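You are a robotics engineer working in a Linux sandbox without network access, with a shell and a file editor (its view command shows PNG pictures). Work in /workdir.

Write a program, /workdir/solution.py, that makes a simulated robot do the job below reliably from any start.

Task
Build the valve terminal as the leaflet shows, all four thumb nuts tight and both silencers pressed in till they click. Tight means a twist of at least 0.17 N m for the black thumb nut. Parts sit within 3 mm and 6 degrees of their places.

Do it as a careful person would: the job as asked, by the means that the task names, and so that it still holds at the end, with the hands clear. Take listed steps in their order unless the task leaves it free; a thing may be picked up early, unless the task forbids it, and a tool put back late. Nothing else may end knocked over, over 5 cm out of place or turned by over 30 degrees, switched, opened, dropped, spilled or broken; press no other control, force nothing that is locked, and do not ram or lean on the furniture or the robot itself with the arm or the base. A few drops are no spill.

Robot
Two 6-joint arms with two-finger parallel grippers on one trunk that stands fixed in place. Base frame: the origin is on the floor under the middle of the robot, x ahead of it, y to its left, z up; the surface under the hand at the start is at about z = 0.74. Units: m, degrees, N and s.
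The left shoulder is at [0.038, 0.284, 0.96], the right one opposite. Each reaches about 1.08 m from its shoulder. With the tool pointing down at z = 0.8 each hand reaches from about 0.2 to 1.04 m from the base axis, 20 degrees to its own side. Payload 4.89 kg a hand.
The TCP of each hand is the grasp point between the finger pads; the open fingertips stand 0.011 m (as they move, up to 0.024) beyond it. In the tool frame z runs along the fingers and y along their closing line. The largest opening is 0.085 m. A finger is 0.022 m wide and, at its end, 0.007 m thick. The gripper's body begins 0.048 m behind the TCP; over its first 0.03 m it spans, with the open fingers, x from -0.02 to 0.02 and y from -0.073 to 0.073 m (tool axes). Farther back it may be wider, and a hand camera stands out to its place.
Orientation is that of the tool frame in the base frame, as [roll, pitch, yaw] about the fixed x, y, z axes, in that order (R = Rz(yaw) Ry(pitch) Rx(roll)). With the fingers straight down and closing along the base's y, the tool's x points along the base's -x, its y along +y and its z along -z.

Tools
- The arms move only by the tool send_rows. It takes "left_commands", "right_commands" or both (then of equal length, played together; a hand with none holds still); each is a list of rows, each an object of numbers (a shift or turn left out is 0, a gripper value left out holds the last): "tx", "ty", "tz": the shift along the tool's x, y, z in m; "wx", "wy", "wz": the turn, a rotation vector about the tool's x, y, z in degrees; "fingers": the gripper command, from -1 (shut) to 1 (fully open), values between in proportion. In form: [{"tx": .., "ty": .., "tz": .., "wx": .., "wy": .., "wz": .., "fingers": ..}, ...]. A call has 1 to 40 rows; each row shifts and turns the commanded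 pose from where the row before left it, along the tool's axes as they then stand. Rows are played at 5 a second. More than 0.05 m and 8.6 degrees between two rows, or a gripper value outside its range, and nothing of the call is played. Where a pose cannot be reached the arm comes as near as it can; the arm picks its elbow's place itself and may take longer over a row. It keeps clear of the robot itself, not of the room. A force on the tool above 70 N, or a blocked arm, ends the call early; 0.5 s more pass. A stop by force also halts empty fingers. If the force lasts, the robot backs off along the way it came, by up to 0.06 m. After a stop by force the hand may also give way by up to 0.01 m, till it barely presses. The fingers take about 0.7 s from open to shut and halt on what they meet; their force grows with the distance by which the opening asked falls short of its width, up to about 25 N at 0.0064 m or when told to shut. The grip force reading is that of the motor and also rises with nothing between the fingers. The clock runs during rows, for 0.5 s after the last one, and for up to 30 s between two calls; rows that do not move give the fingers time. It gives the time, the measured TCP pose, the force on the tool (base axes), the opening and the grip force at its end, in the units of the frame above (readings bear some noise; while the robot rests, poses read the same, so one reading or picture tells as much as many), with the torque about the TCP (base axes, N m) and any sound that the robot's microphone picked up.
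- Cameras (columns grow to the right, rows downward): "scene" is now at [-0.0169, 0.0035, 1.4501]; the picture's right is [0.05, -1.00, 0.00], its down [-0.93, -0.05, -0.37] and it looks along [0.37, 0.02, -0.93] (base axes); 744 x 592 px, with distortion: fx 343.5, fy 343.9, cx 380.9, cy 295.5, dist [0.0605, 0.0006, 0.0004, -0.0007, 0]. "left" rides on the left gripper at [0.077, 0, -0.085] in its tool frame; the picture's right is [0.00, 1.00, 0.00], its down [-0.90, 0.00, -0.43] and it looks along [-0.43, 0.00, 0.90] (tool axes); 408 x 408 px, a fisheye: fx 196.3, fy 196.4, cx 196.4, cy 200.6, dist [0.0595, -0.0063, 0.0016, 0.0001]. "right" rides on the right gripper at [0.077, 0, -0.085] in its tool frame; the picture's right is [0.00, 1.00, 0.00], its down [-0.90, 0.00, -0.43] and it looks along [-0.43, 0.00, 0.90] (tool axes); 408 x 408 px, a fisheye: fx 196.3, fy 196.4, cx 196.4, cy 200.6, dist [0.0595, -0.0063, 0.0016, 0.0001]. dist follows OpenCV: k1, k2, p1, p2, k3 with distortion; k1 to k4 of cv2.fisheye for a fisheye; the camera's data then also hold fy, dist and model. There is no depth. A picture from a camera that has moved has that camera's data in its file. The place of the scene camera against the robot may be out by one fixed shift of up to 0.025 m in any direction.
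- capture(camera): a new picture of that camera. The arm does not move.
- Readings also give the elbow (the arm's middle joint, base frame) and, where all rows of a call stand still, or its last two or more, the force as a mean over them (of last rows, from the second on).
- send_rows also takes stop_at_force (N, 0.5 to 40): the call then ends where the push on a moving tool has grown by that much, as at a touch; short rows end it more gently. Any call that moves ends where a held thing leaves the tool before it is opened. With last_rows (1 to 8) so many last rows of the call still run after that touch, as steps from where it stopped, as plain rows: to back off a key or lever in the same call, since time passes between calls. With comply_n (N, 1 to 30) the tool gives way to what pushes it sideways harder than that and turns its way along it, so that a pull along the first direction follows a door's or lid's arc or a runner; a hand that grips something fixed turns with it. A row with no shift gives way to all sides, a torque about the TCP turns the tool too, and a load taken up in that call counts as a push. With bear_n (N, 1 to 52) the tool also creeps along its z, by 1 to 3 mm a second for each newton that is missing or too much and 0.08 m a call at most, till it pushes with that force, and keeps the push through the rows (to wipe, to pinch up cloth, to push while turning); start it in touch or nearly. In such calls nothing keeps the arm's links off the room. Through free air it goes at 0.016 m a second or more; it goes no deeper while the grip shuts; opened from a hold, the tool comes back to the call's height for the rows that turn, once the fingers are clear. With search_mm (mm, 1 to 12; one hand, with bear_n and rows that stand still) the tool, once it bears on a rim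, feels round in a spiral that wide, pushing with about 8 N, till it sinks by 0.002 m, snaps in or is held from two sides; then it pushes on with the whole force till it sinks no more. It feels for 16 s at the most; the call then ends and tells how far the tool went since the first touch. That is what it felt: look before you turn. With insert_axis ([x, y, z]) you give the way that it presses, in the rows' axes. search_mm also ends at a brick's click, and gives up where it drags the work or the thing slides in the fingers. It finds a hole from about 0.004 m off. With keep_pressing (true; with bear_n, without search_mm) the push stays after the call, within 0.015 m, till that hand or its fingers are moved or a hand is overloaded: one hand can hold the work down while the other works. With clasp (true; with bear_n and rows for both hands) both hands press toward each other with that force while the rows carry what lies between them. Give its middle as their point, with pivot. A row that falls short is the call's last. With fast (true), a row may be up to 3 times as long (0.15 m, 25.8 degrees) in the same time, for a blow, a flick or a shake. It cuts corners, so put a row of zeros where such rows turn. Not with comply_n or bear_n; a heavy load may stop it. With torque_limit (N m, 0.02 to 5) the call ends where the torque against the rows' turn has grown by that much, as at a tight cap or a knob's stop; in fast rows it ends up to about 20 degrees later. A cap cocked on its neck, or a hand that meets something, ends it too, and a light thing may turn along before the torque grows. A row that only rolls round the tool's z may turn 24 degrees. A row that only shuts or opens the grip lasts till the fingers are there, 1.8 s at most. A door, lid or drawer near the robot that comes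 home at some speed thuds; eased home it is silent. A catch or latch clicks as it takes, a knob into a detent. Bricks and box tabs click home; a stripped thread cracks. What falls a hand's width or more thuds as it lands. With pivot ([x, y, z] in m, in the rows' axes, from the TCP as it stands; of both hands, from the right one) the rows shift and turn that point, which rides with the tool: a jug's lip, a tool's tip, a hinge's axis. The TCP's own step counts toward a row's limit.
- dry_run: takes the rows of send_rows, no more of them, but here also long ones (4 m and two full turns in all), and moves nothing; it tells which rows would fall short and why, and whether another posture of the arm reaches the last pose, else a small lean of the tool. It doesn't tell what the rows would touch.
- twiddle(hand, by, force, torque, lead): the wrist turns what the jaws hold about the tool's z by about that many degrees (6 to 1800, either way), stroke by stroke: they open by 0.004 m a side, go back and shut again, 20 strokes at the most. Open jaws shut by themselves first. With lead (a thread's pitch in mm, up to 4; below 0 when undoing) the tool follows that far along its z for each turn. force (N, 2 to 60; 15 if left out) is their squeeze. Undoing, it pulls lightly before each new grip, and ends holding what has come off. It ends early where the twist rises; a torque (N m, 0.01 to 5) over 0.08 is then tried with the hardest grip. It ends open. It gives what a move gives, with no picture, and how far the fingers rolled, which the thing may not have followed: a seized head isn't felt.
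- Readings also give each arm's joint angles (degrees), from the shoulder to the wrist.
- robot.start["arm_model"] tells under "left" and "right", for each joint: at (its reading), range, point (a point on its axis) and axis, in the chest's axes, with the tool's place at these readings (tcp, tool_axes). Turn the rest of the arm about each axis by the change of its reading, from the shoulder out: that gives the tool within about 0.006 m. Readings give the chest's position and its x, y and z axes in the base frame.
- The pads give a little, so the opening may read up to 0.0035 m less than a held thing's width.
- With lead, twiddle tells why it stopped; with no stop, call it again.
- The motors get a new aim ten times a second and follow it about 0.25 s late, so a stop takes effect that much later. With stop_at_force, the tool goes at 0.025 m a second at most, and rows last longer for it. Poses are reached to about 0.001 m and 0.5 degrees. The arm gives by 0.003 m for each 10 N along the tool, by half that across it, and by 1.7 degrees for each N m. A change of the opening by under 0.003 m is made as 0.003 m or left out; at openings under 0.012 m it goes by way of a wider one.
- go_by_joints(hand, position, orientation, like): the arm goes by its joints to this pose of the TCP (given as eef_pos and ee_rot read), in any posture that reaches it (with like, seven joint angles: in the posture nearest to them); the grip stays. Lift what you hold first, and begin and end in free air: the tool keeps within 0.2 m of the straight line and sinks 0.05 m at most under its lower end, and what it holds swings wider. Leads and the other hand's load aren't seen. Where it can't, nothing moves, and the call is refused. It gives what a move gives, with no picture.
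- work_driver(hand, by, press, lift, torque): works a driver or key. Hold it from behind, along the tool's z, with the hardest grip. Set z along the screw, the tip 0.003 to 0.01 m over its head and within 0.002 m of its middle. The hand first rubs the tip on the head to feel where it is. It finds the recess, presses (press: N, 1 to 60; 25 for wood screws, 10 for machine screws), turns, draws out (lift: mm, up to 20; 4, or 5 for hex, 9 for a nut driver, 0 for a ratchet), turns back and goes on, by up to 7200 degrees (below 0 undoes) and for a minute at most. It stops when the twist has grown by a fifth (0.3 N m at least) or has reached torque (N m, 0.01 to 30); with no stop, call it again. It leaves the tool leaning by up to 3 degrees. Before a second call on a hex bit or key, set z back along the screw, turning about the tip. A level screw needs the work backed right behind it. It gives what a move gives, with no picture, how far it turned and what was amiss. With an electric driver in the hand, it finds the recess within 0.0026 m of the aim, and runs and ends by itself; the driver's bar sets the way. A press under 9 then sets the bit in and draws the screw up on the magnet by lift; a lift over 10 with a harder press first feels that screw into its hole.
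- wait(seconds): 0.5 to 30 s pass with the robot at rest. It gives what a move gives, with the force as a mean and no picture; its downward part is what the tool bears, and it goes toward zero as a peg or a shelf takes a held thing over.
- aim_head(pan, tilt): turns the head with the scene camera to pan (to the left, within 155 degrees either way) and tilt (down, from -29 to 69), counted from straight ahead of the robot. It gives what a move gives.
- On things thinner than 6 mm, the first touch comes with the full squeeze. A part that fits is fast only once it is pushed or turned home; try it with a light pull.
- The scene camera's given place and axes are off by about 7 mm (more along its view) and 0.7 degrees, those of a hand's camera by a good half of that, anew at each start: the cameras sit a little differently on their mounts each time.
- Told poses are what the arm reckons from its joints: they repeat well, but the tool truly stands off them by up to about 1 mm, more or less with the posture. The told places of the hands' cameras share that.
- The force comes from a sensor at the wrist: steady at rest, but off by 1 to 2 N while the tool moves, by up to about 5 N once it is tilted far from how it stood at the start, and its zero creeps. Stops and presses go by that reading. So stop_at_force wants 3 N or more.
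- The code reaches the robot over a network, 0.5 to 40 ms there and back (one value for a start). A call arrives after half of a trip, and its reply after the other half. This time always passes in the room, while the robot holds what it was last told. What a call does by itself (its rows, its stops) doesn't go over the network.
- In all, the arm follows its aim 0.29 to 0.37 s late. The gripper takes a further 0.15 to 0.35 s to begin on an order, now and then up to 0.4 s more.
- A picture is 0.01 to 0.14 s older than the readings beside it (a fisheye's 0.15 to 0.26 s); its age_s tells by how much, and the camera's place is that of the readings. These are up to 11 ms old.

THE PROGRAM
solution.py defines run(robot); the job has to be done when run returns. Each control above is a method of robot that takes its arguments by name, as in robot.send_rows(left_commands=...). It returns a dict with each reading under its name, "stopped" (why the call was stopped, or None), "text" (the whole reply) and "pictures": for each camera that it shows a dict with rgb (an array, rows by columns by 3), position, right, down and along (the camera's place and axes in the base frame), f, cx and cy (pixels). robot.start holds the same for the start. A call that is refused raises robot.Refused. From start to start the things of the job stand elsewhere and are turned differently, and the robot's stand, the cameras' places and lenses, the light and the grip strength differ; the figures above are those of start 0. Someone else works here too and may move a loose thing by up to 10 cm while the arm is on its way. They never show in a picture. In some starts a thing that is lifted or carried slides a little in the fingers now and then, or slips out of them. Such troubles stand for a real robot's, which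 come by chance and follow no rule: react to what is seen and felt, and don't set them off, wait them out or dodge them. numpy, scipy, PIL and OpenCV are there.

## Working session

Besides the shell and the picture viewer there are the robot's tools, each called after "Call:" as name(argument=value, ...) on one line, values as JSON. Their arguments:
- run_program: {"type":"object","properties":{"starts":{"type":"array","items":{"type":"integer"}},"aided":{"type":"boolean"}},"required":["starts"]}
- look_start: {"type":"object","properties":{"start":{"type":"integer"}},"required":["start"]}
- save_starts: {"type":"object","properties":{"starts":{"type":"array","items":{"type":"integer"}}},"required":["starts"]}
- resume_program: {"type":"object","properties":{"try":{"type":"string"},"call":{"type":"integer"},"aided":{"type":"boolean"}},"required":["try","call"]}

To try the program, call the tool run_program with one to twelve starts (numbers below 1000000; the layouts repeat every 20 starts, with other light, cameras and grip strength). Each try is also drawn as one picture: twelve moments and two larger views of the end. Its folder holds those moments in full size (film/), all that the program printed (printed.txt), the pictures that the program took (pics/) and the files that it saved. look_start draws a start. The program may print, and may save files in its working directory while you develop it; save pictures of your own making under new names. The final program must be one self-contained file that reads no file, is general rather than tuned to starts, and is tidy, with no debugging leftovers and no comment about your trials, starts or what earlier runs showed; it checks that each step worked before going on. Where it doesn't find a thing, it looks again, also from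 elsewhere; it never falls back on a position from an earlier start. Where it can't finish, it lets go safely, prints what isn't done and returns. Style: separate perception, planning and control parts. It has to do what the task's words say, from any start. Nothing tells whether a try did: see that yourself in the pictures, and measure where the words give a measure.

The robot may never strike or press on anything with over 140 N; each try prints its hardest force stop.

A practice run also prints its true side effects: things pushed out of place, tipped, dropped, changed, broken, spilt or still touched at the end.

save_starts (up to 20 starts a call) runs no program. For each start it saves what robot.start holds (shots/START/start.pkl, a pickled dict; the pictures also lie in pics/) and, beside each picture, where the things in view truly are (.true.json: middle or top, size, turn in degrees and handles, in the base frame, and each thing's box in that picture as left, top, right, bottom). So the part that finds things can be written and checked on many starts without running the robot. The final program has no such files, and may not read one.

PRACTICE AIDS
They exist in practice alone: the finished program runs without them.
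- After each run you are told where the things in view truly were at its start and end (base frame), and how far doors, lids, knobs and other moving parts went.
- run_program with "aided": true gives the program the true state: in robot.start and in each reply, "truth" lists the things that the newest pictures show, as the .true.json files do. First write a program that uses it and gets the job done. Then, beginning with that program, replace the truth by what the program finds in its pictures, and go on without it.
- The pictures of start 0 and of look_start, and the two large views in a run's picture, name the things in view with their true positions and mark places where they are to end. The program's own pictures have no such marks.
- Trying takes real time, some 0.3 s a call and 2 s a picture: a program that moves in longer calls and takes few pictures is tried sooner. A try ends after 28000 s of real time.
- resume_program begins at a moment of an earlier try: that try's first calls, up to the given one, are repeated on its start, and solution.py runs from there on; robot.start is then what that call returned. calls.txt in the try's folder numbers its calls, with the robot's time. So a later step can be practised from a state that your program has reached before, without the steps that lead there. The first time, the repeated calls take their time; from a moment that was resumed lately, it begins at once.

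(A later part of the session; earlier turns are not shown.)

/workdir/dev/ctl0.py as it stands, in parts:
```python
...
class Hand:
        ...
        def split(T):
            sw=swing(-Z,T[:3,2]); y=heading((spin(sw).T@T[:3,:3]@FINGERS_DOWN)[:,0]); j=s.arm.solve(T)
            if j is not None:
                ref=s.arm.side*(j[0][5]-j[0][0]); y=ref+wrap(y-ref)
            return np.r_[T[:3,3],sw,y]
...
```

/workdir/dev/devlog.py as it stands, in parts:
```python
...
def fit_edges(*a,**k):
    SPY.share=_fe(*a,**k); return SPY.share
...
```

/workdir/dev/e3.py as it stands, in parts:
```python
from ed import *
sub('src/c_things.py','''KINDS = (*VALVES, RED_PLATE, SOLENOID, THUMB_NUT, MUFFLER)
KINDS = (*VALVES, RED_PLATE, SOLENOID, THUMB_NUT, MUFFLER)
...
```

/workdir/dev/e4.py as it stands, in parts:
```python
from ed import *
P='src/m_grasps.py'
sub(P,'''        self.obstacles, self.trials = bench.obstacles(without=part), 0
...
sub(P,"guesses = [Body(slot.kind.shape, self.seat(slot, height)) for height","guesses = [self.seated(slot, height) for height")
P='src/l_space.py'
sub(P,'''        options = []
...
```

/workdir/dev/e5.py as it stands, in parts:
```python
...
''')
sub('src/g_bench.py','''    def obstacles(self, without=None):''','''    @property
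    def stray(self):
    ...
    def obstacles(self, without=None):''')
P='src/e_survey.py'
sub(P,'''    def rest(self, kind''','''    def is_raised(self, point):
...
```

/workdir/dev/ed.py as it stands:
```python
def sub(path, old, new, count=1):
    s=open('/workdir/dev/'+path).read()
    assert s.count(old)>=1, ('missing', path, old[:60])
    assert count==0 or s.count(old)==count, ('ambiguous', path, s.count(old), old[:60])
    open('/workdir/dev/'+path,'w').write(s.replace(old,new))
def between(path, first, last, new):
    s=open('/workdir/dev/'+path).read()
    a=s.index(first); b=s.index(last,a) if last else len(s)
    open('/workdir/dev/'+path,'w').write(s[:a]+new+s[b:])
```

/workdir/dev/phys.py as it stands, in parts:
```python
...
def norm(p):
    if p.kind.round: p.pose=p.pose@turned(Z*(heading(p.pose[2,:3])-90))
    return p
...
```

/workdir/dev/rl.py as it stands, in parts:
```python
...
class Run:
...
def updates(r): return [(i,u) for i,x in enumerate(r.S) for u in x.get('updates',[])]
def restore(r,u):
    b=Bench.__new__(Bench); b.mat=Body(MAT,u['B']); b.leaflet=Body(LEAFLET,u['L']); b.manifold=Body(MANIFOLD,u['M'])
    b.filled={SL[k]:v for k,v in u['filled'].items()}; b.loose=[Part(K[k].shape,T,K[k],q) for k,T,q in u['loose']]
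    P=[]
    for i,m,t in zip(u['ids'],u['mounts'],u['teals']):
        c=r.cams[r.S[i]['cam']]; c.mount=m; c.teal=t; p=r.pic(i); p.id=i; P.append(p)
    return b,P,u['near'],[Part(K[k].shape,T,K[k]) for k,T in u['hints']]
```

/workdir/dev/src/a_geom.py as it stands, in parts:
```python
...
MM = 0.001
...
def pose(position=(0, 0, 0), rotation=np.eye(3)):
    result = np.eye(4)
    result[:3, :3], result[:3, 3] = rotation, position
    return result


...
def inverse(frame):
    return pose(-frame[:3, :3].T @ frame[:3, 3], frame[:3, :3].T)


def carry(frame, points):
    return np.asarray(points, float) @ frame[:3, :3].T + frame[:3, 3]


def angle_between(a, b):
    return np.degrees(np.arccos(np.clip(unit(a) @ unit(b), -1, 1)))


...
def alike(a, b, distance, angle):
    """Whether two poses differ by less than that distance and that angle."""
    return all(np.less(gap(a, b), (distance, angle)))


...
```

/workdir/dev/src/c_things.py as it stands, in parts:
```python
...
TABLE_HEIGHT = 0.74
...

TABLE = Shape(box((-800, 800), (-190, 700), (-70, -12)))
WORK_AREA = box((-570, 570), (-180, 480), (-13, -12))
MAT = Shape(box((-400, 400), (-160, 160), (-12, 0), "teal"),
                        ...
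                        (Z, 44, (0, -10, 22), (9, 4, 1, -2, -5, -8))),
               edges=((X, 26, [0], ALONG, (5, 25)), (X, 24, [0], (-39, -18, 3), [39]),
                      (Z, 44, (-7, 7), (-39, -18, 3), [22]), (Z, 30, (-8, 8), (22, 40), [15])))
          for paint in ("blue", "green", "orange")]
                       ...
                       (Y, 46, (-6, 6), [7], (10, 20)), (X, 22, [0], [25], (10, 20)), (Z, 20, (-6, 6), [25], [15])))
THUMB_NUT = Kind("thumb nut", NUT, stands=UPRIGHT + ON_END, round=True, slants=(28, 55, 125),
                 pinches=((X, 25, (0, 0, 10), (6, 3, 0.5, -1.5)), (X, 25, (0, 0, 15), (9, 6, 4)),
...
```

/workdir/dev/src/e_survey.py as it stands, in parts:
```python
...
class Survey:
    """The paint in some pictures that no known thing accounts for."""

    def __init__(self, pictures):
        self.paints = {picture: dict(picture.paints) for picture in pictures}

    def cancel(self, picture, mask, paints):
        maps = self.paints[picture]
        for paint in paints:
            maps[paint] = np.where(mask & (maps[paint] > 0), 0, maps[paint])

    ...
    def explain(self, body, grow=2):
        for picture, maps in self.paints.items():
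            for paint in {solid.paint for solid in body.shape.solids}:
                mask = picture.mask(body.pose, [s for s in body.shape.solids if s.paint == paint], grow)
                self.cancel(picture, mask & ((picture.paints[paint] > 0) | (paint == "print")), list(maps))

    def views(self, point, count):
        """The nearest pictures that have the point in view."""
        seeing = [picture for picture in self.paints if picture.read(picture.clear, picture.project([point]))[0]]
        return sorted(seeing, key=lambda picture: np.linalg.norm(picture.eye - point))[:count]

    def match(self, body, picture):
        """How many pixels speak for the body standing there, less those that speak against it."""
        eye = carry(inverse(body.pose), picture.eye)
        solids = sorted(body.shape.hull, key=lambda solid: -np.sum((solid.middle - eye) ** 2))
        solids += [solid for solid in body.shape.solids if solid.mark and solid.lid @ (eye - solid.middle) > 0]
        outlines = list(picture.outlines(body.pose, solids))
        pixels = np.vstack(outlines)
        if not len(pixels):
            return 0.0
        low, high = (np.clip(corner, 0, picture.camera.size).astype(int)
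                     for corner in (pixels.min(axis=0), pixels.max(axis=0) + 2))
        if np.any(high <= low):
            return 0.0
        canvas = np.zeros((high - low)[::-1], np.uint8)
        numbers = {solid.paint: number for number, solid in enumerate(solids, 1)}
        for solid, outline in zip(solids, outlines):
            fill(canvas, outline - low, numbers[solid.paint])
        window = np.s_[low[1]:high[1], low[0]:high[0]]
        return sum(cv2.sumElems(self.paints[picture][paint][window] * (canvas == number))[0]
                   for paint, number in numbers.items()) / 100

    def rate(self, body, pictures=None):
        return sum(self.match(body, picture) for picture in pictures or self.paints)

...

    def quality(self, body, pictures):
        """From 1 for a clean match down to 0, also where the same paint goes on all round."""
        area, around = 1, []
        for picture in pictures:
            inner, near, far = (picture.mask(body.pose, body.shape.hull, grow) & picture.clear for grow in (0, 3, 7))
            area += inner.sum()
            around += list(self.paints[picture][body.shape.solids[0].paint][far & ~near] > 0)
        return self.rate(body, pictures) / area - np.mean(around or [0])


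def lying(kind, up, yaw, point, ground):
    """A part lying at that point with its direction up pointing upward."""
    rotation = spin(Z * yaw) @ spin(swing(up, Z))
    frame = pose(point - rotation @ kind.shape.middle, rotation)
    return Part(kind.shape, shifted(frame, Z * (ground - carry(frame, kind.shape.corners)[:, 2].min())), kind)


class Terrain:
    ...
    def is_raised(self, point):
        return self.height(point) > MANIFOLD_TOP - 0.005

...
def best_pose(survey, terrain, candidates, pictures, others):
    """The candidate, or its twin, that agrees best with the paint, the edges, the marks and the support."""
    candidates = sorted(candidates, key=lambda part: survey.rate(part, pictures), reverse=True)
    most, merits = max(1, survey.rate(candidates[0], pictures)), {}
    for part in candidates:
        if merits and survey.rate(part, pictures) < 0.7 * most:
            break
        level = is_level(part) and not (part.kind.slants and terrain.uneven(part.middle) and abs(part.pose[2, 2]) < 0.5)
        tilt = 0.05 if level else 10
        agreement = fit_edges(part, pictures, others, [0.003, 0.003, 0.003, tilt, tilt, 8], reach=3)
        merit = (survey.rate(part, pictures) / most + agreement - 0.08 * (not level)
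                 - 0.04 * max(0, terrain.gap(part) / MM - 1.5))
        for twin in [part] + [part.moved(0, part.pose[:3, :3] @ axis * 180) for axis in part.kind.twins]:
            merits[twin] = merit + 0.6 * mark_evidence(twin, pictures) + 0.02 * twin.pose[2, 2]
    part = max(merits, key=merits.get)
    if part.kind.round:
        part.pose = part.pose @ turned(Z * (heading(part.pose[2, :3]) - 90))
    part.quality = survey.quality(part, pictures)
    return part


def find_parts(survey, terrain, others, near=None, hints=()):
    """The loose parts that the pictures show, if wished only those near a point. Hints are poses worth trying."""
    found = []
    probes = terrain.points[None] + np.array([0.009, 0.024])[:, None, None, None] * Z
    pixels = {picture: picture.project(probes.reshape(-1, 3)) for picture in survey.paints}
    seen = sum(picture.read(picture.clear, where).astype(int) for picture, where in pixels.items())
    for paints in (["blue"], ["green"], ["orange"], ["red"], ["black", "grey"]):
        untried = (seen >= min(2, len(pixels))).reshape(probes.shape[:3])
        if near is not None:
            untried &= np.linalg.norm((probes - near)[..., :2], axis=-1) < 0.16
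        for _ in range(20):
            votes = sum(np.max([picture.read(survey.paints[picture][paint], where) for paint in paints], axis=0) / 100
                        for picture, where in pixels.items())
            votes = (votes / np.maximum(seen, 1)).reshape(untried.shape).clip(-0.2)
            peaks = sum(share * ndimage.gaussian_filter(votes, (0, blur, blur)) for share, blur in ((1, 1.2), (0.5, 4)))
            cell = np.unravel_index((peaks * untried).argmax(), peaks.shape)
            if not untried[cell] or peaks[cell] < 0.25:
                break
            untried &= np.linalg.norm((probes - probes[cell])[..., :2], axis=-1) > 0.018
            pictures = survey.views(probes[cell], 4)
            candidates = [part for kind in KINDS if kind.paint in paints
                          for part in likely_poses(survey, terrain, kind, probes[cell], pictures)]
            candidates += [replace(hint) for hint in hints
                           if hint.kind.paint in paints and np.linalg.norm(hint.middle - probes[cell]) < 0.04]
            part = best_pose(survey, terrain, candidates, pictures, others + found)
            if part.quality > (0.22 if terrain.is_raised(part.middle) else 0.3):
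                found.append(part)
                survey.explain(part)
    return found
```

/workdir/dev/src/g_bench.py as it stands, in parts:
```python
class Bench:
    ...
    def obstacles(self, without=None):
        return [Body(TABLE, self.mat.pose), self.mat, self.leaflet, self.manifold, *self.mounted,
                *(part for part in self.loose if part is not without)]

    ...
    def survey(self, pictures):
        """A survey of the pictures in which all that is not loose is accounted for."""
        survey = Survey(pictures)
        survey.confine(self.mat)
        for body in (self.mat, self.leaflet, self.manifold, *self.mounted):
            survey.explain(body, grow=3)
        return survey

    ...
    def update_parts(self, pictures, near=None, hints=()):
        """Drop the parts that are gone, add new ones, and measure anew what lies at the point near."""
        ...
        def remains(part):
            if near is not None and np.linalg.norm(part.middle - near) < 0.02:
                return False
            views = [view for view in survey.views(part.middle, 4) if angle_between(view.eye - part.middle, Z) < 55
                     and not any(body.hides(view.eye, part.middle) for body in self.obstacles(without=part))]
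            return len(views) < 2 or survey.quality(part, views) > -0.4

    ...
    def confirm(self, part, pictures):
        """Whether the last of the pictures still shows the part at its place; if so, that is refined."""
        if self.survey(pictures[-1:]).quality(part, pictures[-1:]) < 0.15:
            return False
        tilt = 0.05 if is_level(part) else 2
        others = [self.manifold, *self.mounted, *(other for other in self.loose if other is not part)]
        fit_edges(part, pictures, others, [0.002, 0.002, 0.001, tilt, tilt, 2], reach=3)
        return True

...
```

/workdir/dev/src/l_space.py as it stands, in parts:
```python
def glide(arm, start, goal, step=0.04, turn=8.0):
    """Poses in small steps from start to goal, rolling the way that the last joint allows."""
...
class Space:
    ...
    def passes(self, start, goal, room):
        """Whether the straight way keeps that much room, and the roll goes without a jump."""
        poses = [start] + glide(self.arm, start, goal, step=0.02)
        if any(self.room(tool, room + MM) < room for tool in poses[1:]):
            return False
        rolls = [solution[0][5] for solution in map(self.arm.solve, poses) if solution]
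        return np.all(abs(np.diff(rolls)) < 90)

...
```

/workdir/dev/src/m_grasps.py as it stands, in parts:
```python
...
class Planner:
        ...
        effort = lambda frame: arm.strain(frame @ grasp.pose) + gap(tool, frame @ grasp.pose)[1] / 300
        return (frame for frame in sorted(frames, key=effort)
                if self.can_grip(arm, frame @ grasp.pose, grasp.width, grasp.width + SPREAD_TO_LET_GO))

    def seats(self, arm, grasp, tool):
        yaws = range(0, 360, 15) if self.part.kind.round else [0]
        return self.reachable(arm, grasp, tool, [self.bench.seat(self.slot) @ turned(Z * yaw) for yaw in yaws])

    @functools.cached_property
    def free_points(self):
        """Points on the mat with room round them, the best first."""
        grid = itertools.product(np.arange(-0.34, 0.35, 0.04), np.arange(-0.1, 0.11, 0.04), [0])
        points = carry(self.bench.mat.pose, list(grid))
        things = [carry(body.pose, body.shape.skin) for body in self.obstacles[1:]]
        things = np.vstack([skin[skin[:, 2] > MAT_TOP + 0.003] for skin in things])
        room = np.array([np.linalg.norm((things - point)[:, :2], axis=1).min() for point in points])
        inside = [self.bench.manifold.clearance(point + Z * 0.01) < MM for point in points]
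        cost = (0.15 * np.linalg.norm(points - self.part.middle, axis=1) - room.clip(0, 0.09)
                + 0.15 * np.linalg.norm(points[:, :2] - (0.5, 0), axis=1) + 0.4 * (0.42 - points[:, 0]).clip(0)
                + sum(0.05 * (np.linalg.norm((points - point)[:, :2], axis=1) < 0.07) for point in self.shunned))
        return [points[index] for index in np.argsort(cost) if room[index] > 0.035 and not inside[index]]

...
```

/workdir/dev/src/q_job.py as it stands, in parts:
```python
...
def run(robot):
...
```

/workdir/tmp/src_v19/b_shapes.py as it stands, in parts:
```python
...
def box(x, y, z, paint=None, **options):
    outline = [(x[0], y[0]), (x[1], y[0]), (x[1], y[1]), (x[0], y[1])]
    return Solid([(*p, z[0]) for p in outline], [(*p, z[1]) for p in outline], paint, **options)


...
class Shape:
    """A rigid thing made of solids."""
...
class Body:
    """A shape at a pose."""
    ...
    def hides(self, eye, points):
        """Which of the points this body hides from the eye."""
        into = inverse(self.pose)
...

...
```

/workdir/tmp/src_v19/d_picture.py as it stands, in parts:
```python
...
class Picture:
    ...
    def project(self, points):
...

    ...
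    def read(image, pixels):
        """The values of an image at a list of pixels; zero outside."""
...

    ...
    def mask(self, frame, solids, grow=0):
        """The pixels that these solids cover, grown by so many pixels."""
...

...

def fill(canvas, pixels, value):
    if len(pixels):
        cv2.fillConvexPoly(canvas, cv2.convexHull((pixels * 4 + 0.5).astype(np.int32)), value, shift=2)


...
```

View /workdir/tmp/a.png

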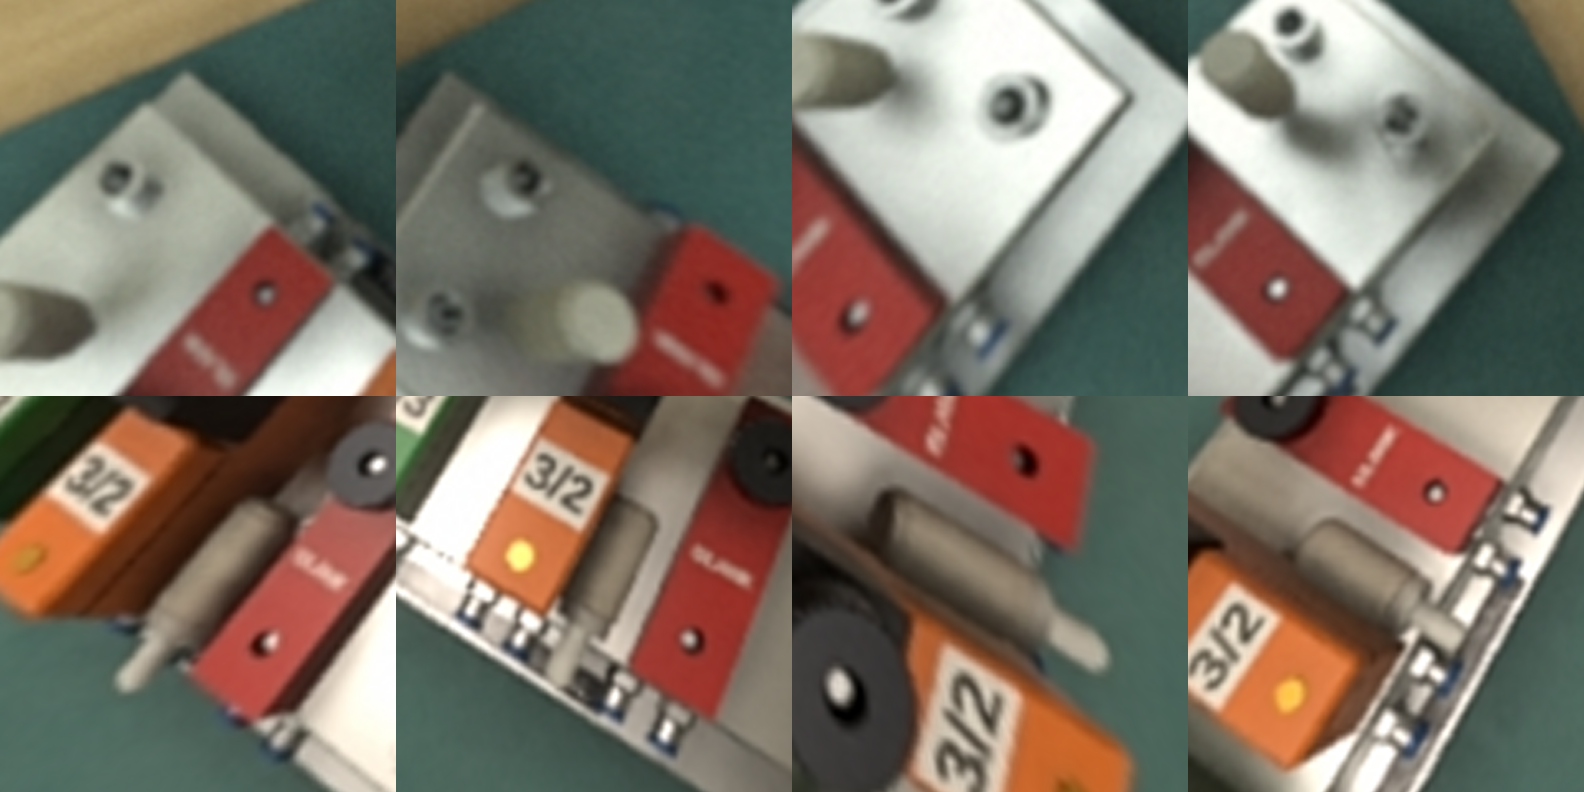

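```bash
cd /workdir/runs; F='feel\|track\|load d\|update\|roll\|took\|==\|thud'; awk '/DROP orange/{f=1} f' 025_start21/log.txt | grep -v "$F" | head -24 | cut -c1-170; echo; awk '/DROP thumb/{f=1} f' 025_start23/log.txt | grep -v "$F\|confirm True\|set down" | grep -v "examined.*\(coil\|valve\)" | head -120 | cut -c13-170
```

```text
 368  569.3 p58  DROP orange valve [  5.  12. 117.]
 369  571.2 p58  SETBACK the orange valve slipped out of the fingers
 371  575.2 p58  search_near [0.507 0.054 0.918]
                    orange valve [0.697 0.085 0.794] tilt 12 q 0.43 [err [ 1.8  3.7 20.5] yaw 5.8 tilt 12.1/143]
 400  622.5 p65  SETBACK the orange valve is no longer where it was seen
 419  650.3 p69    examined left 4 orange valve [0.695 0.082 0.774] tilt 142 q 0.73 [err [-0.   0.7 -0.4] yaw -0.7 tilt 142.5/143]
 423  660.3 p69    plan left w 26/38 c 0.00 lean 22>30 final False [0.663 0.087 0.797]
 426  662.8 p70    confirm True q 0.50 orange valve [0.695 0.082 0.774] tilt 143 q 0.73 [err [-0.   0.7 -0.4] yaw -0.6 tilt 142.5/143]
 436  678.9 p70    set down
 452  701.1 p74  SETBACK the orange valve is no longer where it was seen
 470  726.0 p78    examined left 4 orange valve [0.621 0.087 0.78 ] tilt 152 q 0.73 [err [-0.1  0.3  0.3] yaw -0.6 tilt 151.9/152]
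 475  734.8 p78    plan left w 26/38 c 0.30 lean 32>30 final False [0.66  0.167 0.797]
 478  737.2 p79    confirm True q 0.55 orange valve [0.621 0.087 0.78 ] tilt 152 q 0.73 [err [-0.1  0.2  0.3] yaw -0.5 tilt 151.9/152]
 490  757.4 p79    set down
 506  779.5 p83    examined left 4 orange valve [0.636 0.167 0.797] tilt 90 q 0.80 [err [-0.6 -0.5  0.1] yaw -0.1 tilt 90.0/90]
 510  791.5 p83    plan left w 26/38 c 0.30 lean 45>45 final False [0.514 0.283 0.752]
 513  793.8 p84    confirm True q 0.23 orange valve [0.636 0.168 0.797] tilt 90 q 0.80 [err [-0.6 -0.4  0.1] yaw -0.5 tilt 90.0/90]
 524  815.5 p84    set down
 532  822.3 p86    examined left 2 orange valve [0.51  0.283 0.775] tilt 0 q 0.82 [err [ 0.1 -0.4  0.5] yaw -0.3 tilt 0.0/0]
 536  827.2 p86    plan left w 26/38 c 0.00 lean 0>0 final True [0.52  0.049 0.789]
 539  829.7 p87    confirm True q 0.80 orange valve [0.51  0.283 0.774] tilt 0 q 0.82 [err [ 0.1 -0.4  0.5] yaw -0.3 tilt 0.0/0]
 546  840.1 p87        ! send_rows ['stopped in row 4 (left hand): the held thing left the tool; the commanded pose is now the measured one']
 546  840.1 p87  SETBACK the orange valve slipped out of the fingers
 549  845.2 p87  search_near [0.51  0.283 0.89 ]

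p67  DROP thumb nut on the red plate [ 21.   1. 102.]
p67  SETBACK the thumb nut slipped out of the fingers
p67  search_near [0.584 0.059 0.912]
p70  search_near [0.583 0.054 0.789]
p73  search_near [0.582 0.106 0.789]
p76  search_near [0.582 0.158 0.789]
p79  sweep 1
p97  furniture mat [0.532 0.081] -89.9 leaflet [0.864 0.011] -82.5
p99    examined right 2 thumb nut [ 0.545 -0.132  0.758] tilt 0 q 0.70 [err [ 0.9  0.4 -0.6] yaw 150.6 tilt 0.0/0]
p99    plan right w 25/37 c 0.00 lean 0>0 final True [0.607 0.028 0.805]
p106   examined right 2 thumb nut [ 0.633 -0.278  0.76 ] tilt 0 q 0.84 [err [0.9 0.6 0.5] yaw 105.8 tilt 0.0/0]
p106   plan right w 25/37 c 0.00 lean 0>0 final True [0.607 0.185 0.849]
p107 DROP thumb nut on the blue valve [ 20. -21. 103.]
p107 SETBACK the thumb nut slipped out of the fingers
p107 search_near [0.563 0.06  0.913]
        thumb nut [0.561 0.055 0.807] tilt 72 q 0.39 [err [-0.5 -5.2  3.7] yaw 0.0 tilt 71.6/90]
p110 search_near [0.584 0.055 0.789]
p113 search_near [0.584 0.107 0.789]
p116 search_near [0.583 0.159 0.789]
p119 sweep 1
p137 furniture mat [0.532 0.081] -89.9 leaflet [0.864 0.011] -82.2
p141   examined left 4 thumb nut [0.555 0.056 0.801] tilt 20 q 0.32 [err [-7.4 -3.7 -2.3] yaw -111.1 tilt 20.4/90]
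p141   NO PLAN
p141   neighbour coil on the orange valve
p141   plan left w 28/40 c 0.00 lean 0>0 final False [0.425 0.1   0.752]
p146   examined left 4 thumb nut [0.561 0.061 0.802] tilt 93 q 0.42 [err [-0.7  0.7 -1.2] yaw -0.2 tilt 93.1/90]
p146   NO PLAN
p146   neighbour orange valve
p146   plan left w 24/31 c 0.69 lean 0>0 final False [ 0.473 -0.14   0.752]
p151   examined left 4 thumb nut [0.562 0.06  0.802] tilt 88 q 0.48 [err [0.3 0.  0. ] yaw -0.7 tilt 87.8/90]
p151   plan left w 25/37 c 0.00 lean 2>0 final False [0.473 0.028 0.764]
p152 SETBACK the thumb nut did not come between the fingers
p156   examined left 4 thumb nut [0.563 0.06  0.802] tilt 90 q 0.63 [err [0.  0.4 0.2] yaw 0.6 tilt 90.4/90]
p156   plan left w 25/37 c 0.33 lean 15>15 final False [0.469 0.027 0.764]
p159   plan left w 26/38 c 0.30 lean 0>0 final True [0.584 0.081 0.789]
p163   misfit 0.8 0.8
p165   plan left w 28/40 c 0.00 lean 0>0 final True [0.607 0.08  0.819]
p169   misfit 1.0 1.0
p173   examined left 4 thumb nut [0.459 0.167 0.764] tilt 90 q 0.58 [err [ 0.4  0.6 -0.6] yaw 179.3 tilt 90.0/90]
p173   plan left w 25/37 c 0.33 lean 45>45 final False [0.432 0.14  0.752]
p176   examined left 2 thumb nut [0.432 0.14  0.759] tilt 0 q 0.82 [err [-0.8  0.2  0. ] yaw -69.4 tilt 0.0/0]
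p176   plan left w 25/37 c 0.00 lean 0>0 final True [0.608 0.184 0.849]
p185   examined left 4 thumb nut [0.473 0.02  0.764] tilt 90 q 0.76 [err [-0.3  0.9 -0.2] yaw -0.3 tilt 90.0/90]
p185   plan left w 25/37 c 0.00 lean 0>0 final False [0.429 0.107 0.764]
p190   examined left 4 thumb nut [0.433 0.101 0.764] tilt 90 q 0.58 [err [-0.5  0.6  0.1] yaw -0.4 tilt 90.0/90]
p190   plan left w 25/37 c 0.33 lean 45>45 final False [0.432 0.18  0.752]
p193   examined left 2 thumb nut [0.433 0.181 0.759] tilt 0 q 0.74 [err [-0.2  0.7  0.5] yaw -98.8 tilt 0.2/0]
p193   plan left w 25/37 c 0.00 lean 0>0 final True [0.606 0.133 0.849]
p194 DROP thumb nut on the green valve [ 18.  28. 103.]
p194 SETBACK the thumb nut slipped out of the fingers
p194 search_near [0.61  0.063 0.914]
        thumb nut [0.61  0.057 0.8  ] tilt 43 q 0.57 [err [ 0.4  1.1 -0.6] yaw -1.5 tilt 42.6/44]
p201   examined left 4 thumb nut [0.61  0.057 0.801] tilt 43 q 0.59 [err [ 0.3  0.8 -0.2] yaw -1.9 tilt 42.7/44]
p201   NO PLAN
p201   neighbour coil on the orange valve
p201   plan left w 28/40 c 0.00 lean 0>0 final False [ 0.466 -0.14   0.752]
p206   examined left 4 thumb nut [0.61  0.056 0.801] tilt 41 q 0.68 [err [-0.2  0.4 -0.3] yaw 2.2 tilt 40.5/44]
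p206   NO PLAN
p206   neighbour orange valve
p206   plan left w 26/38 c 0.30 lean 0>0 final False [0.473 0.02  0.752]
p211   examined left 4 thumb nut [0.609 0.064 0.797] tilt 0 q 0.72 [err [-0.4  0.7 -0.4] yaw 165.7 tilt 0.0/0]
p211   plan left w 25/37 c 0.00 lean 0>0 final False [ 0.593 -0.139  0.752]
p214   plan left w 26/38 c 0.30 lean 0>0 final True [0.583 0.081 0.789]
p218   misfit 0.6 0.4
p220   plan left w 28/40 c 0.00 lean 0>0 final True [0.607 0.08  0.819]
p224   misfit 0.9 0.6
p226   examined left 2 thumb nut [ 0.593 -0.139  0.76 ] tilt 0 q 0.73 [err [-0.3  1.   0.8] yaw 146.8 tilt 0.3/0]
p226   plan left w 25/37 c 0.00 lean 0>0 final True [0.607 0.132 0.849]
p235   examined right 4 thumb nut [ 0.452 -0.329  0.751] tilt 52 q 0.61 [err [ 0.8  0.5 -0.9] yaw -113.7 tilt 51.7/51]
p235   plan right w 25/37 c 0.45 lean 29>30 final False [ 0.473 -0.18   0.752]
p238   examined right 2 thumb nut [ 0.474 -0.179  0.759] tilt 0 q 0.75 [err [0.8 1.  0.1] yaw -70.3 tilt 0.3/0]
p238   plan right w 25/37 c 0.00 lean 0>0 final True [0.606 0.08  0.849]
p239 DROP thumb nut on the orange valve [-26.   4. 103.]
p239 SETBACK the thumb nut slipped out of the fingers
p239 search_near [0.587 0.105 0.913]
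        thumb nut [0.577 0.108 0.798] tilt 35 q 0.74 [err [ 1.2  3.1 -5.2] yaw 104.5 tilt 35.4/150]
p246   examined left 4 thumb nut [0.577 0.106 0.798] tilt 27 q 0.63 [err [ 1.1  0.7 -5.3] yaw -2.5 tilt 26.7/150]
p246   NO PLAN
p246   neighbour coil on the orange valve
p246   plan left w 28/40 c 0.00 lean 0>0 final False [0.425 0.1   0.752]
p251   examined left 4 thumb nut [0.576 0.108 0.798] tilt 28 q 0.70 [err [ 0.4  2.6 -4.7] yaw 106.8 tilt 27.8/150]
p251   NO PLAN
p251   neighbour orange valve
p251   plan left w 26/33 c 0.12 lean 15>15 final False [ 0.433 -0.1    0.752]
p256   examined left 4 thumb nut [0.576 0.107 0.798] tilt 180 q 0.82 [err [-0.3  0.   0.9] yaw -93.1 tilt 180.0/180]
p256   NO PLAN
p256   neighbour None
p256 SETBACK there is no way to take the thumb nut
p260   examined left 4 thumb nut [0.576 0.107 0.798] tilt 180 q 0.62 [err [-0.2 -0.   0.8] yaw -79.2 tilt 180.0/180]
p260   NO PLAN
p260   neighbour None
p260 SETBACK there is no way to take the thumb nut
p264   examined left 4 thumb nut [0.576 0.107 0.798] tilt 180 q 0.73 [err [-0.2 -0.1  0.7] yaw -62.7 tilt 180.0/180]
p264   NO PLAN
p264   neighbour None
p264 SETBACK there is no way to take the thumb nut
p268   examined left 4 thumb nut [0.576 0.107 0.797] tilt 180 q 0.70 [err [-0.3  0.1  0.3] yaw -72.3 tilt 180.0/180]
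p268   plan left w 25/32 c 0.30 lean 60>60 final False [0.432 0.22  0.767]
p271   plan left w 26/38 c 0.30 lean 0>0 final True [0.584 0.081 0.789]
p275   misfit 0.1 0.7
p277   plan left w 28/40 c 0.00 lean 0>0 final True [0.607 0.08  0.819]
p281   misfit 1.0 0.4
p285   examined left 4 thumb nut [0.432 0.22  0.76 ] tilt 180 q 0.77 [err [-0.7  0.6  0.8] yaw -3.2 tilt 179.8/180]
p285   plan right w 25/37 c 1.08 lean 60>30 final False [0.432 0.173 0.764]
p290   examined left 4 thumb nut [0.435 0.18  0.765] tilt 90 q 0.65 [err [-0.3 -0.5 -0.3] yaw 178.8 tilt 90.0/90]
p290   plan left w 25/37 c 0.33 lean 45>45 final False [0.432 0.1   0.752]
p293   examined left 2 thumb nut [0.433 0.101 0.76 ] tilt 0 q 0.74 [err [-0.5  0.2  0.9] yaw 97.1 tilt 0.0/0]
p293   plan left w 25/37 c 0.00 lean 0>0 final True [0.607 0.08  0.849]
p302   examined left 4 silencer [ 0.688 -0.164  0.779] tilt 0 q 0.85 [err [-0.3  0.6  0.5] yaw 132.5 tilt 0.0/0]
p302   plan left w 18/30 c 0.00 lean 0>0 final True [ 0.608 -0.03   0.791]
p307       ! send_rows ['heard: snap']
p307     bear 20 snaps 1 z 0.8704 F [-3.5, 2.5, 19.9]
p309   examined left 2 silencer [ 0.406 -0.014  0.78 ] tilt 0 q 0.92 [err [-0.   0.8  0.6] yaw -63.7 tilt 0.0/0]
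p309   plan left w 18/30 c 0.00 lean 0>0 final True [ 0.558 -0.03   0.791]
p314       ! send_rows ['heard: snap']
p314     bear 20 snaps 1 z 0.8706 F [-3.2, 3.1, 19.1]
p314 END real 4897 cpu 929 MB 464
```

```bash
cd /workdir/runs; for d in 02[2-5]_start*; do awk -v d=$d '/DROP/{drop=NR} /slipped out/ && NR>drop+3 {s=$0; w=1; next} w&&/search_near/{print d, s, $5,$6,$7,$8; w=0}' $d/log.txt; done | sed 's/SETBACK the//; s/slipped out of the fingers//' | cut -c1-110
```

```text
022_start1  167  233.5 p31   green valve  [ 0.739 -0.142 0.895]
022_start1  458  659.3 p75   coil  [0.369 0.257 0.906] 
022_start7  287  407.5 p49   coil  [0.333 0.194 0.766] 
023_start0  810 1227.5 p98   thumb nut  [ 0.284 -0.184 0.889]
023_start16  265  406.0 p45   red plate  [0.592 0.116 0.845] 
023_start16  301  449.4 p51   red plate  [0.573 0.124 0.76 ]
024_start24  182  268.5 p27   blue valve  [ 0.426 -0.058 0.889]
024_start25  304  466.5 p52   red plate  [ 0.264 -0.238 0.889]
024_start25  542  812.5 p86   coil  [0.392 0.394 0.762] 
024_start26  290  467.5 p50   green valve  [0.48 0.083 0.917] 
024_start37  483  768.0 p79   thumb nut  [ 0.629 -0.116 0.913]
025_start21  546  840.1 p87   orange valve  [0.51 0.283 0.89 ]
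025_start21  633  974.5 p101  red plate  [ 0.662 -0.025 0.903]
025_start21  756 1160.7 p121  coil  [0.519 0.394 0.89 ]
025_start30  143  215.7 p25   blue valve  [0.601 0.075 0.897] 
025_start30  858 1380.4 p126  coil  [0.594 0.163 0.81 ]
025_start30 1217 2115.5 p183  thumb nut  [ 0.72 -0.079 0.913]
```

```bash
cd /workdir/dev; cat > ev1.py <<'EOF'
"""replays the update_parts calls of logged runs against the truth: ev1.py raised|flat|all run..."""
exec(open('rl.py').read())
WORD=lambda k:k.name if 'valve' in k.name else k.name.split()[-1]
def loose_truth(r,u,b):
    T={}
    for i in u['ids']:
        for t in r.S[i]['truth']:
            if any(w in t['name'] for w in ('manifold','board','leaflet')): continue
            c=np.array(t['centre'])
            if any(np.linalg.norm(m.middle-c)<0.005 and WORD(m.kind) in t['name'] for m in b.mounted): continue
            T[t['name'],tuple(np.round(c,2))]=t
    return list(T.values())
def judge(r,i,u,verbose=True):
    b,P,near,hints=restore(r,u); T=loose_truth(r,u,b); old=list(b.loose); t0=time.time(); b.update_parts(P,near,hints); dt=time.time()-t0; out=[]; ter=b.terrain
    for t in T:
        c=np.array(t['centre'])
        if near is not None and np.linalg.norm((c-near)[:2])>0.09: continue
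        m=[p for p in b.loose if WORD(p.kind) in t['name'] and np.linalg.norm(p.middle-c)<0.025]
        if m and m[0] in old: continue
        tag=('R ' if ter.is_raised(c) else 'f ')+t['name'].split()[-1]
        if not m: out.append(('MISS',tag,0,0,0)); continue
        p=m[0]; e=np.linalg.norm(p.middle-c)*1e3; a=abs(angle_between(p.pose[:3,2],Z)-t['tilt'])
        out.append(('ok' if e<3 and a<8 else 'OFF',tag,round(e,1),round(a),round(p.quality,2)))
    for p in b.loose:
        if p not in old and not any(WORD(p.kind) in t['name'] and np.linalg.norm(p.middle-t['centre'])<0.025 for t in T): out.append(('PHANTOM',p.kind.name,np.round(carry(inverse(b.manifold.pose),p.middle)*1e3).tolist(),0,round(p.quality,2)))
    return out,dt,b,P
if __name__=='__main__':
    import collections; N=collections.Counter(); tt=0
    for name in sys.argv[2:]:
        r=Run(name); last=None; same=0
        for i,u in updates(r):
            b,P,near,h=restore(r,u); ter=b.terrain; R=[tuple(np.round(t['centre'],2)) for t in loose_truth(r,u,b) if ter.is_raised(np.array(t['centre'])) and (near is None or np.linalg.norm((t['centre']-near)[:2])<0.09)]
            key=(R,len(b.filled)); same=same+1 if key==last and R else 0; last=key
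            if same>3 or (sys.argv[1]=='raised' and not R) or (sys.argv[1]=='flat' and R): continue
            out,dt,_,_=judge(r,i,u); tt+=dt
            for o in out: N[o[0],o[1][0],bool(h)]+=1
            bad=[o for o in out if o[0]!='ok' and o[1]!='R silencer']
            if bad: print(name,i,len(P),'exam' if h else 'near' if near is not None else 'sweep',bad,flush=True)
    print(sorted(N.items()),round(tt))
EOF
export OMP_NUM_THREADS=1; (python ev1.py raised 025_start21 025_start22 025_start23 025_start28 > ../tmp/o1.txt 2>&1 & python ev1.py raised 025_start27 025_start30 > ../tmp/o2.txt 2>&1; wait); cat ../tmp/o1.txt ../tmp/o2.txt | cut -c1-330
```

```text
025_start21 157 3 near [('MISS', 'R coil', 0, 0, 0)]
025_start21 189 3 near [('OFF', 'R nut', np.float64(10.8), 63, np.float64(0.25))]
025_start21 191 2 exam [('OFF', 'R nut', np.float64(6.5), 68, np.float64(0.38))]
025_start22 81 3 near [('MISS', 'R coil', 0, 0, 0)]
025_start22 110 2 exam [('MISS', 'R nut', 0, 0, 0)]
025_start23 70 3 near [('MISS', 'R nut', 0, 0, 0)]
025_start23 73 3 near [('MISS', 'R nut', 0, 0, 0)]
025_start23 76 3 near [('MISS', 'R nut', 0, 0, 0)]
025_start23 97 18 sweep [('MISS', 'R nut', 0, 0, 0), ('MISS', 'f sensor', 0, 0, 0), ('MISS', 'f valve', 0, 0, 0)]
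025_start23 110 3 near [('OFF', 'R nut', np.float64(6.4), 18, np.float64(0.39)), ('OFF', 'R nut', np.float64(24.9), 18, np.float64(0.39))]
025_start23 137 18 sweep [('MISS', 'f sensor', 0, 0, 0), ('MISS', 'f valve', 0, 0, 0)]
025_start23 139 2 exam [('MISS', 'R nut', 0, 0, 0)]
025_start23 141 4 exam [('OFF', 'R nut', np.float64(8.6), 70, np.float64(0.32)), ('OFF', 'R nut', np.float64(17.7), 70, np.float64(0.32))]
025_start23 144 2 exam [('OFF', 'R nut', np.float64(24.5), 3, np.float64(0.44))]
025_start23 146 4 exam [('OFF', 'R nut', np.float64(25.0), 3, np.float64(0.42))]
025_start23 149 2 exam [('MISS', 'R nut', 0, 0, 0)]
025_start23 151 4 exam [('MISS', 'R nut', 0, 0, 0)]
025_start23 242 3 near [('OFF', 'R nut', np.float64(6.2), 115, np.float64(0.74))]
025_start23 244 2 exam [('OFF', 'R nut', np.float64(5.1), 123, np.float64(0.7))]
025_start23 246 4 exam [('OFF', 'R nut', np.float64(5.5), 123, np.float64(0.63))]
025_start23 249 2 exam [('OFF', 'R nut', np.float64(4.9), 123, np.float64(0.74))]
025_start23 251 4 exam [('OFF', 'R nut', np.float64(5.4), 122, np.float64(0.7))]
[(('MISS', 'R', False), 6), (('MISS', 'R', True), 4), (('MISS', 'f', False), 4), (('OFF', 'R', False), 4), (('OFF', 'R', True), 9), (('ok', 'R', False), 8), (('ok', 'R', True), 54)] 496
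025_start27 268 18 sweep [('MISS', 'f sensor', 0, 0, 0), ('MISS', 'f valve', 0, 0, 0), ('PHANTOM', 'silencer', [637.0, 273.0, -42.0], 0, np.float64(0.4)), ('PHANTOM', 'silencer', [-369.0, -438.0, -51.0], 0, np.float64(0.32))]
025_start30 118 2 exam [('MISS', 'R coil', 0, 0, 0)]
025_start30 143 3 near [('MISS', 'R coil', 0, 0, 0)]
025_start30 148 2 exam [('OFF', 'R coil', np.float64(11.6), 33, np.float64(0.42))]
025_start30 168 3 near [('OFF', 'R nut', np.float64(4.9), 116, np.float64(0.74))]
025_start30 170 2 exam [('OFF', 'R nut', np.float64(5.0), 95, np.float64(0.77))]
025_start30 172 4 exam [('OFF', 'R nut', np.float64(5.0), 95, np.float64(0.72))]
025_start30 175 2 exam [('OFF', 'R nut', np.float64(4.8), 95, np.float64(0.62))]
025_start30 177 4 exam [('OFF', 'R nut', np.float64(4.9), 94, np.float64(0.55))]
025_start30 180 2 exam [('OFF', 'R nut', np.float64(4.7), 94, np.float64(0.72))]
025_start30 182 4 exam [('OFF', 'R nut', np.float64(5.1), 93, np.float64(0.76))]
025_start30 309 18 sweep [('MISS', 'f sensor', 0, 0, 0), ('MISS', 'f valve', 0, 0, 0)]
025_start30 333 24 sweep [('MISS', 'f valve', 0, 0, 0), ('MISS', 'f sensor', 0, 0, 0)]
025_start30 345 12 sweep [('MISS', 'f sensor', 0, 0, 0), ('MISS', 'f valve', 0, 0, 0)]
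[(('MISS', 'R', False), 9), (('MISS', 'R', True), 1), (('MISS', 'f', False), 8), (('OFF', 'R', False), 1), (('OFF', 'R', True), 7), (('PHANTOM', 's', False), 2), (('ok', 'R', False), 7), (('ok', 'R', True), 30)] 428
```

```bash
cd /workdir/dev; cat > e6.py <<'EOF'
from ed import *
sub('ev1.py',"if any(w in t['name'] for w in ('manifold','board','leaflet')): continue","if not any(w in t['name'] for w in ('blue valve','green valve','orange valve','blanking plate','solenoid coil','thumb nut','white silencer')): continue")
sub('ev1.py',"out.append(('ok' if e<3 and a<8 else 'OFF',tag,round(e,1),round(a),round(p.quality,2)))","out.append(('ok' if e<3 and a<8 else 'OFF',tag,round(float(e),1),(round(angle_between(p.pose[:3,2],Z)),t['tilt']),round(float(p.quality),2)))")
sub('ev1.py',"m=[p for p in b.loose if WORD(p.kind) in t['name'] and np.linalg.norm(p.middle-c)<0.025]","m=sorted([p for p in b.loose if WORD(p.kind) in t['name'] and np.linalg.norm(p.middle-c)<0.018],key=lambda p:np.linalg.norm(p.middle-c))")
sub('ev1.py',"0,round(p.quality,2)))\n    return","0,round(float(p.quality),2)))\n    return")
P='src/c_things.py'
sub(P,"WORK_AREA = box((-570, 570), (-180, 480), (-13, -12))","""WALL = Shape(box((-1500, 1500), (490, 600), (-12, 1500)))
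NEIGHBOURS = [Shape(box(x, (100, 490), (-12, 290))) for x in ((-1200, -730), (730, 1200))]
WORK_AREA = box((-570, 570), (-168, 440), (-13, -12))""")
sub(P,"TABLE = Shape(box((-800, 800), (-190, 700), (-70, -12)))","TABLE = Shape(box((-800, 800), (-190, 490), (-70, -12)))")
sub(P,"(Z, 44, (-7, 7), (-39, -18, 3), [22]), (Z, 30, (-8, 8), (22, 40), [15])))","(Y, 52, [0], [-18], [37]),\n                      (Z, 44, (-7, 7), (-39, -18, 3), [22]), (Z, 30, (-8, 8), (22, 40), [15])))")
sub(P,"(X, 24, [0], (-39, -18, 3), [39]),\n                      (Y, 52,","(X, 24, [0], (-39, -18, 3), [39]), (Y, 52,")
sub(P,"slants=(28, 55, 125)","slants=(28, 55, 125, 152)")
P='src/g_bench.py'
sub(P,"""        return [Body(TABLE, self.mat.pose), self.mat, self.leaflet, self.manifold, *self.mounted,
                *(part for part in self.loose if part is not without)]""","""        return [*(Body(shape, self.mat.pose) for shape in (TABLE, WALL, *NEIGHBOURS)), self.mat, self.leaflet,
                self.manifold, *self.mounted, *(part for part in self.loose if part is not without)]""")
sub(P,"""            views = [view for view in survey.views(part.middle, 4) if angle_between(view.eye - part.middle, Z) < 55
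                     and not any(body.hides(view.eye, part.middle) for body in self.obstacles(without=part))]
""","""            views = [view for view in survey.views(part.middle, 4) if angle_between(view.eye - part.middle, Z) < 55]
""")
between(P,"        if self.survey(pictures[-1:]).quality(part","        tilt = 0.05","""        survey, others = self.survey(pictures[-1:]), [other for other in self.loose if other is not part]
        for other in others:
            survey.explain(other)
        if survey.quality(part, pictures[-1:], if_hidden=0.6) < 0.15:
            return False
""")
sub(P,"""        others = [self.manifold, *self.mounted, *(other for other in self.loose if other is not part)]
        fit_edges(part, pictures, others, [0.002""","""        fit_edges(part, pictures, [self.manifold, *self.mounted, *others], [0.002""")
P='src/d_picture.py'
sub(P,"""    @functools.cached_property
    def paints(self):""","""    def relief(self, body):
        \"\"\"For each pixel, at what level its line of sight meets the body; 0 where it does not, or only low down.\"\"\"
        canvas, layers = np.zeros(self.clear.shape, np.uint8), []
        for solid in body.shape.hull:
            points = carry(body.pose, np.vstack([solid.corners, solid.points]))
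            levels, local = level_of(points), carry(inverse(self.pose), points)
            pixels, ahead = self.pixels(local), local[:, 2] > 0.01
            layers += [(level, pixels[ahead & (levels >= level)]) for level in range(15, 160, 3)
                       if levels.min() - 3 < level < levels.max()]
        for level, pixels in sorted(layers, key=lambda layer: layer[0]):
            fill(canvas, pixels, level)
        return canvas

    @functools.cached_property
    def paints(self):""")
sub(P,"def fill(canvas, pixels, value):",'''def level_of(points):
    """Heights above the table in mm."""
    return (points[..., 2] - TABLE_HEIGHT) / MM


def fill(canvas, pixels, value):''')
P='src/e_survey.py'
sub(P,'''    """The paint in some pictures that no known thing accounts for."""
''','''    """The paint in some pictures that no known thing accounts for, and the relief of the known things."""
''')
sub(P,"""        self.paints = {picture: dict(picture.paints) for picture in pictures}
""","""        self.paints = {picture: dict(picture.paints) for picture in pictures}
        self.reliefs = {picture: np.zeros(picture.clear.shape, np.uint8) for picture in pictures}
""")
sub(P,"""        for picture, maps in self.paints.items():
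            for paint in {""","""        for picture, maps in self.paints.items():
            self.reliefs[picture] = np.maximum(self.reliefs[picture], picture.relief(body))
            for paint in {""")
between(P,"    def views(self","    def match(",'''    def shows(self, picture, points):
        """Which of the points a picture has in view, with no known thing in front of them."""
        pixels = picture.project(points)
        return picture.read(picture.clear, pixels) & (picture.read(self.reliefs[picture], pixels) <= level_of(points))

    def views(self, point, count):
        """The nearest pictures that show the point."""
        seeing = [picture for picture in self.paints if self.shows(picture, point[None])[0]]
        return sorted(seeing, key=lambda picture: np.linalg.norm(picture.eye - point))[:count]

    def hidden(self, body, picture, window=np.s_[:]):
        """The pixels at which a known thing would stand in front of the body."""
        return self.reliefs[picture][window] > max(0, level_of(body.middle))

''')
sub(P,'''        return sum(cv2.sumElems(self.paints[picture][paint][window] * (canvas == number))[0]
                   for paint, number in numbers.items()) / 100
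''','''        least = np.int8(-100) * ~self.hidden(body, picture, window)
        return sum(cv2.sumElems(np.maximum(self.paints[picture][paint][window], least) * (canvas == number))[0]
                   for paint, number in numbers.items()) / 100
''')
between(P,"    def quality(","\n\ndef lying",'''    def quality(self, body, pictures, if_hidden=0.0):
        """From 1 for a clean match down to 0, also where the same paint goes on all round."""
        area, hidden, around = 1, 0, []
        for picture in pictures:
            inner, near, far = (picture.mask(body.pose, body.shape.hull, grow) & picture.clear for grow in (0, 3, 7))
            area, hidden = area + inner.sum(), hidden + np.sum(inner & self.hidden(body, picture))
            around += list(self.paints[picture][body.shape.solids[0].paint][far & ~near] > 0)
        return (self.rate(body, pictures) + if_hidden * hidden) / area - np.mean(around or [0])
''')
sub(P,"""    pixels = {picture: picture.project(probes.reshape(-1, 3)) for picture in survey.paints}
    seen = sum(picture.read(picture.clear, where).astype(int) for picture, where in pixels.items())
""","""    pixels = {picture: picture.project(probes.reshape(-1, 3)) for picture in survey.paints}
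    shown = {picture: survey.shows(picture, probes.reshape(-1, 3)) for picture in pixels}
    seen = np.sum(list(shown.values()), axis=0)
""")
sub(P,"""for paint in paints], axis=0) / 100
                        for picture, where in pixels.items())""","""for paint in paints], axis=0) / 100
                        * shown[picture] for picture, where in pixels.items())""")
sub(P,"""            pictures = survey.views(probes[cell], 4)
""","""            pictures = survey.views(probes[cell], 4)
            if not pictures:
                continue
""")
P='src/l_space.py'
sub(P,"""        poses = [start] + glide(self.arm, start, goal, step=0.02)
""","""        poses = [start] + ([] if alike(start, goal, 1e-6, 1e-3) else glide(self.arm, start, goal, step=0.02))
""")
sub('src/m_grasps.py',"for body in self.obstacles[1:]]","for body in self.obstacles]")
EOF
python e6.py; sed -i "s/hook(Bench,'confirm',lambda r,b,p,P: f\"  confirm {r} q {b.survey(P\[-1:\]).quality(p,P\[-1:\]):.2f}/hook(Bench,'confirm',lambda r,b,p,P: f\"  confirm {r} q {b.survey(P[-1:]).quality(p,P[-1:],0.6):.2f}/" devlog.py; grep -c "0.6):.2f" devlog.py
export OMP_NUM_THREADS=1; (python ev1.py raised 025_start21 025_start22 025_start23 025_start28 > ../tmp/o1.txt 2>&1 & python ev1.py raised 025_start27 025_start30 > ../tmp/o2.txt 2>&1; wait); cat ../tmp/o1.txt ../tmp/o2.txt | cut -c1-330
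```

```text
1
Still running in the background as job /tmp/bash_jobs.1000/3e4bf91ecffe (pid 11937).
```

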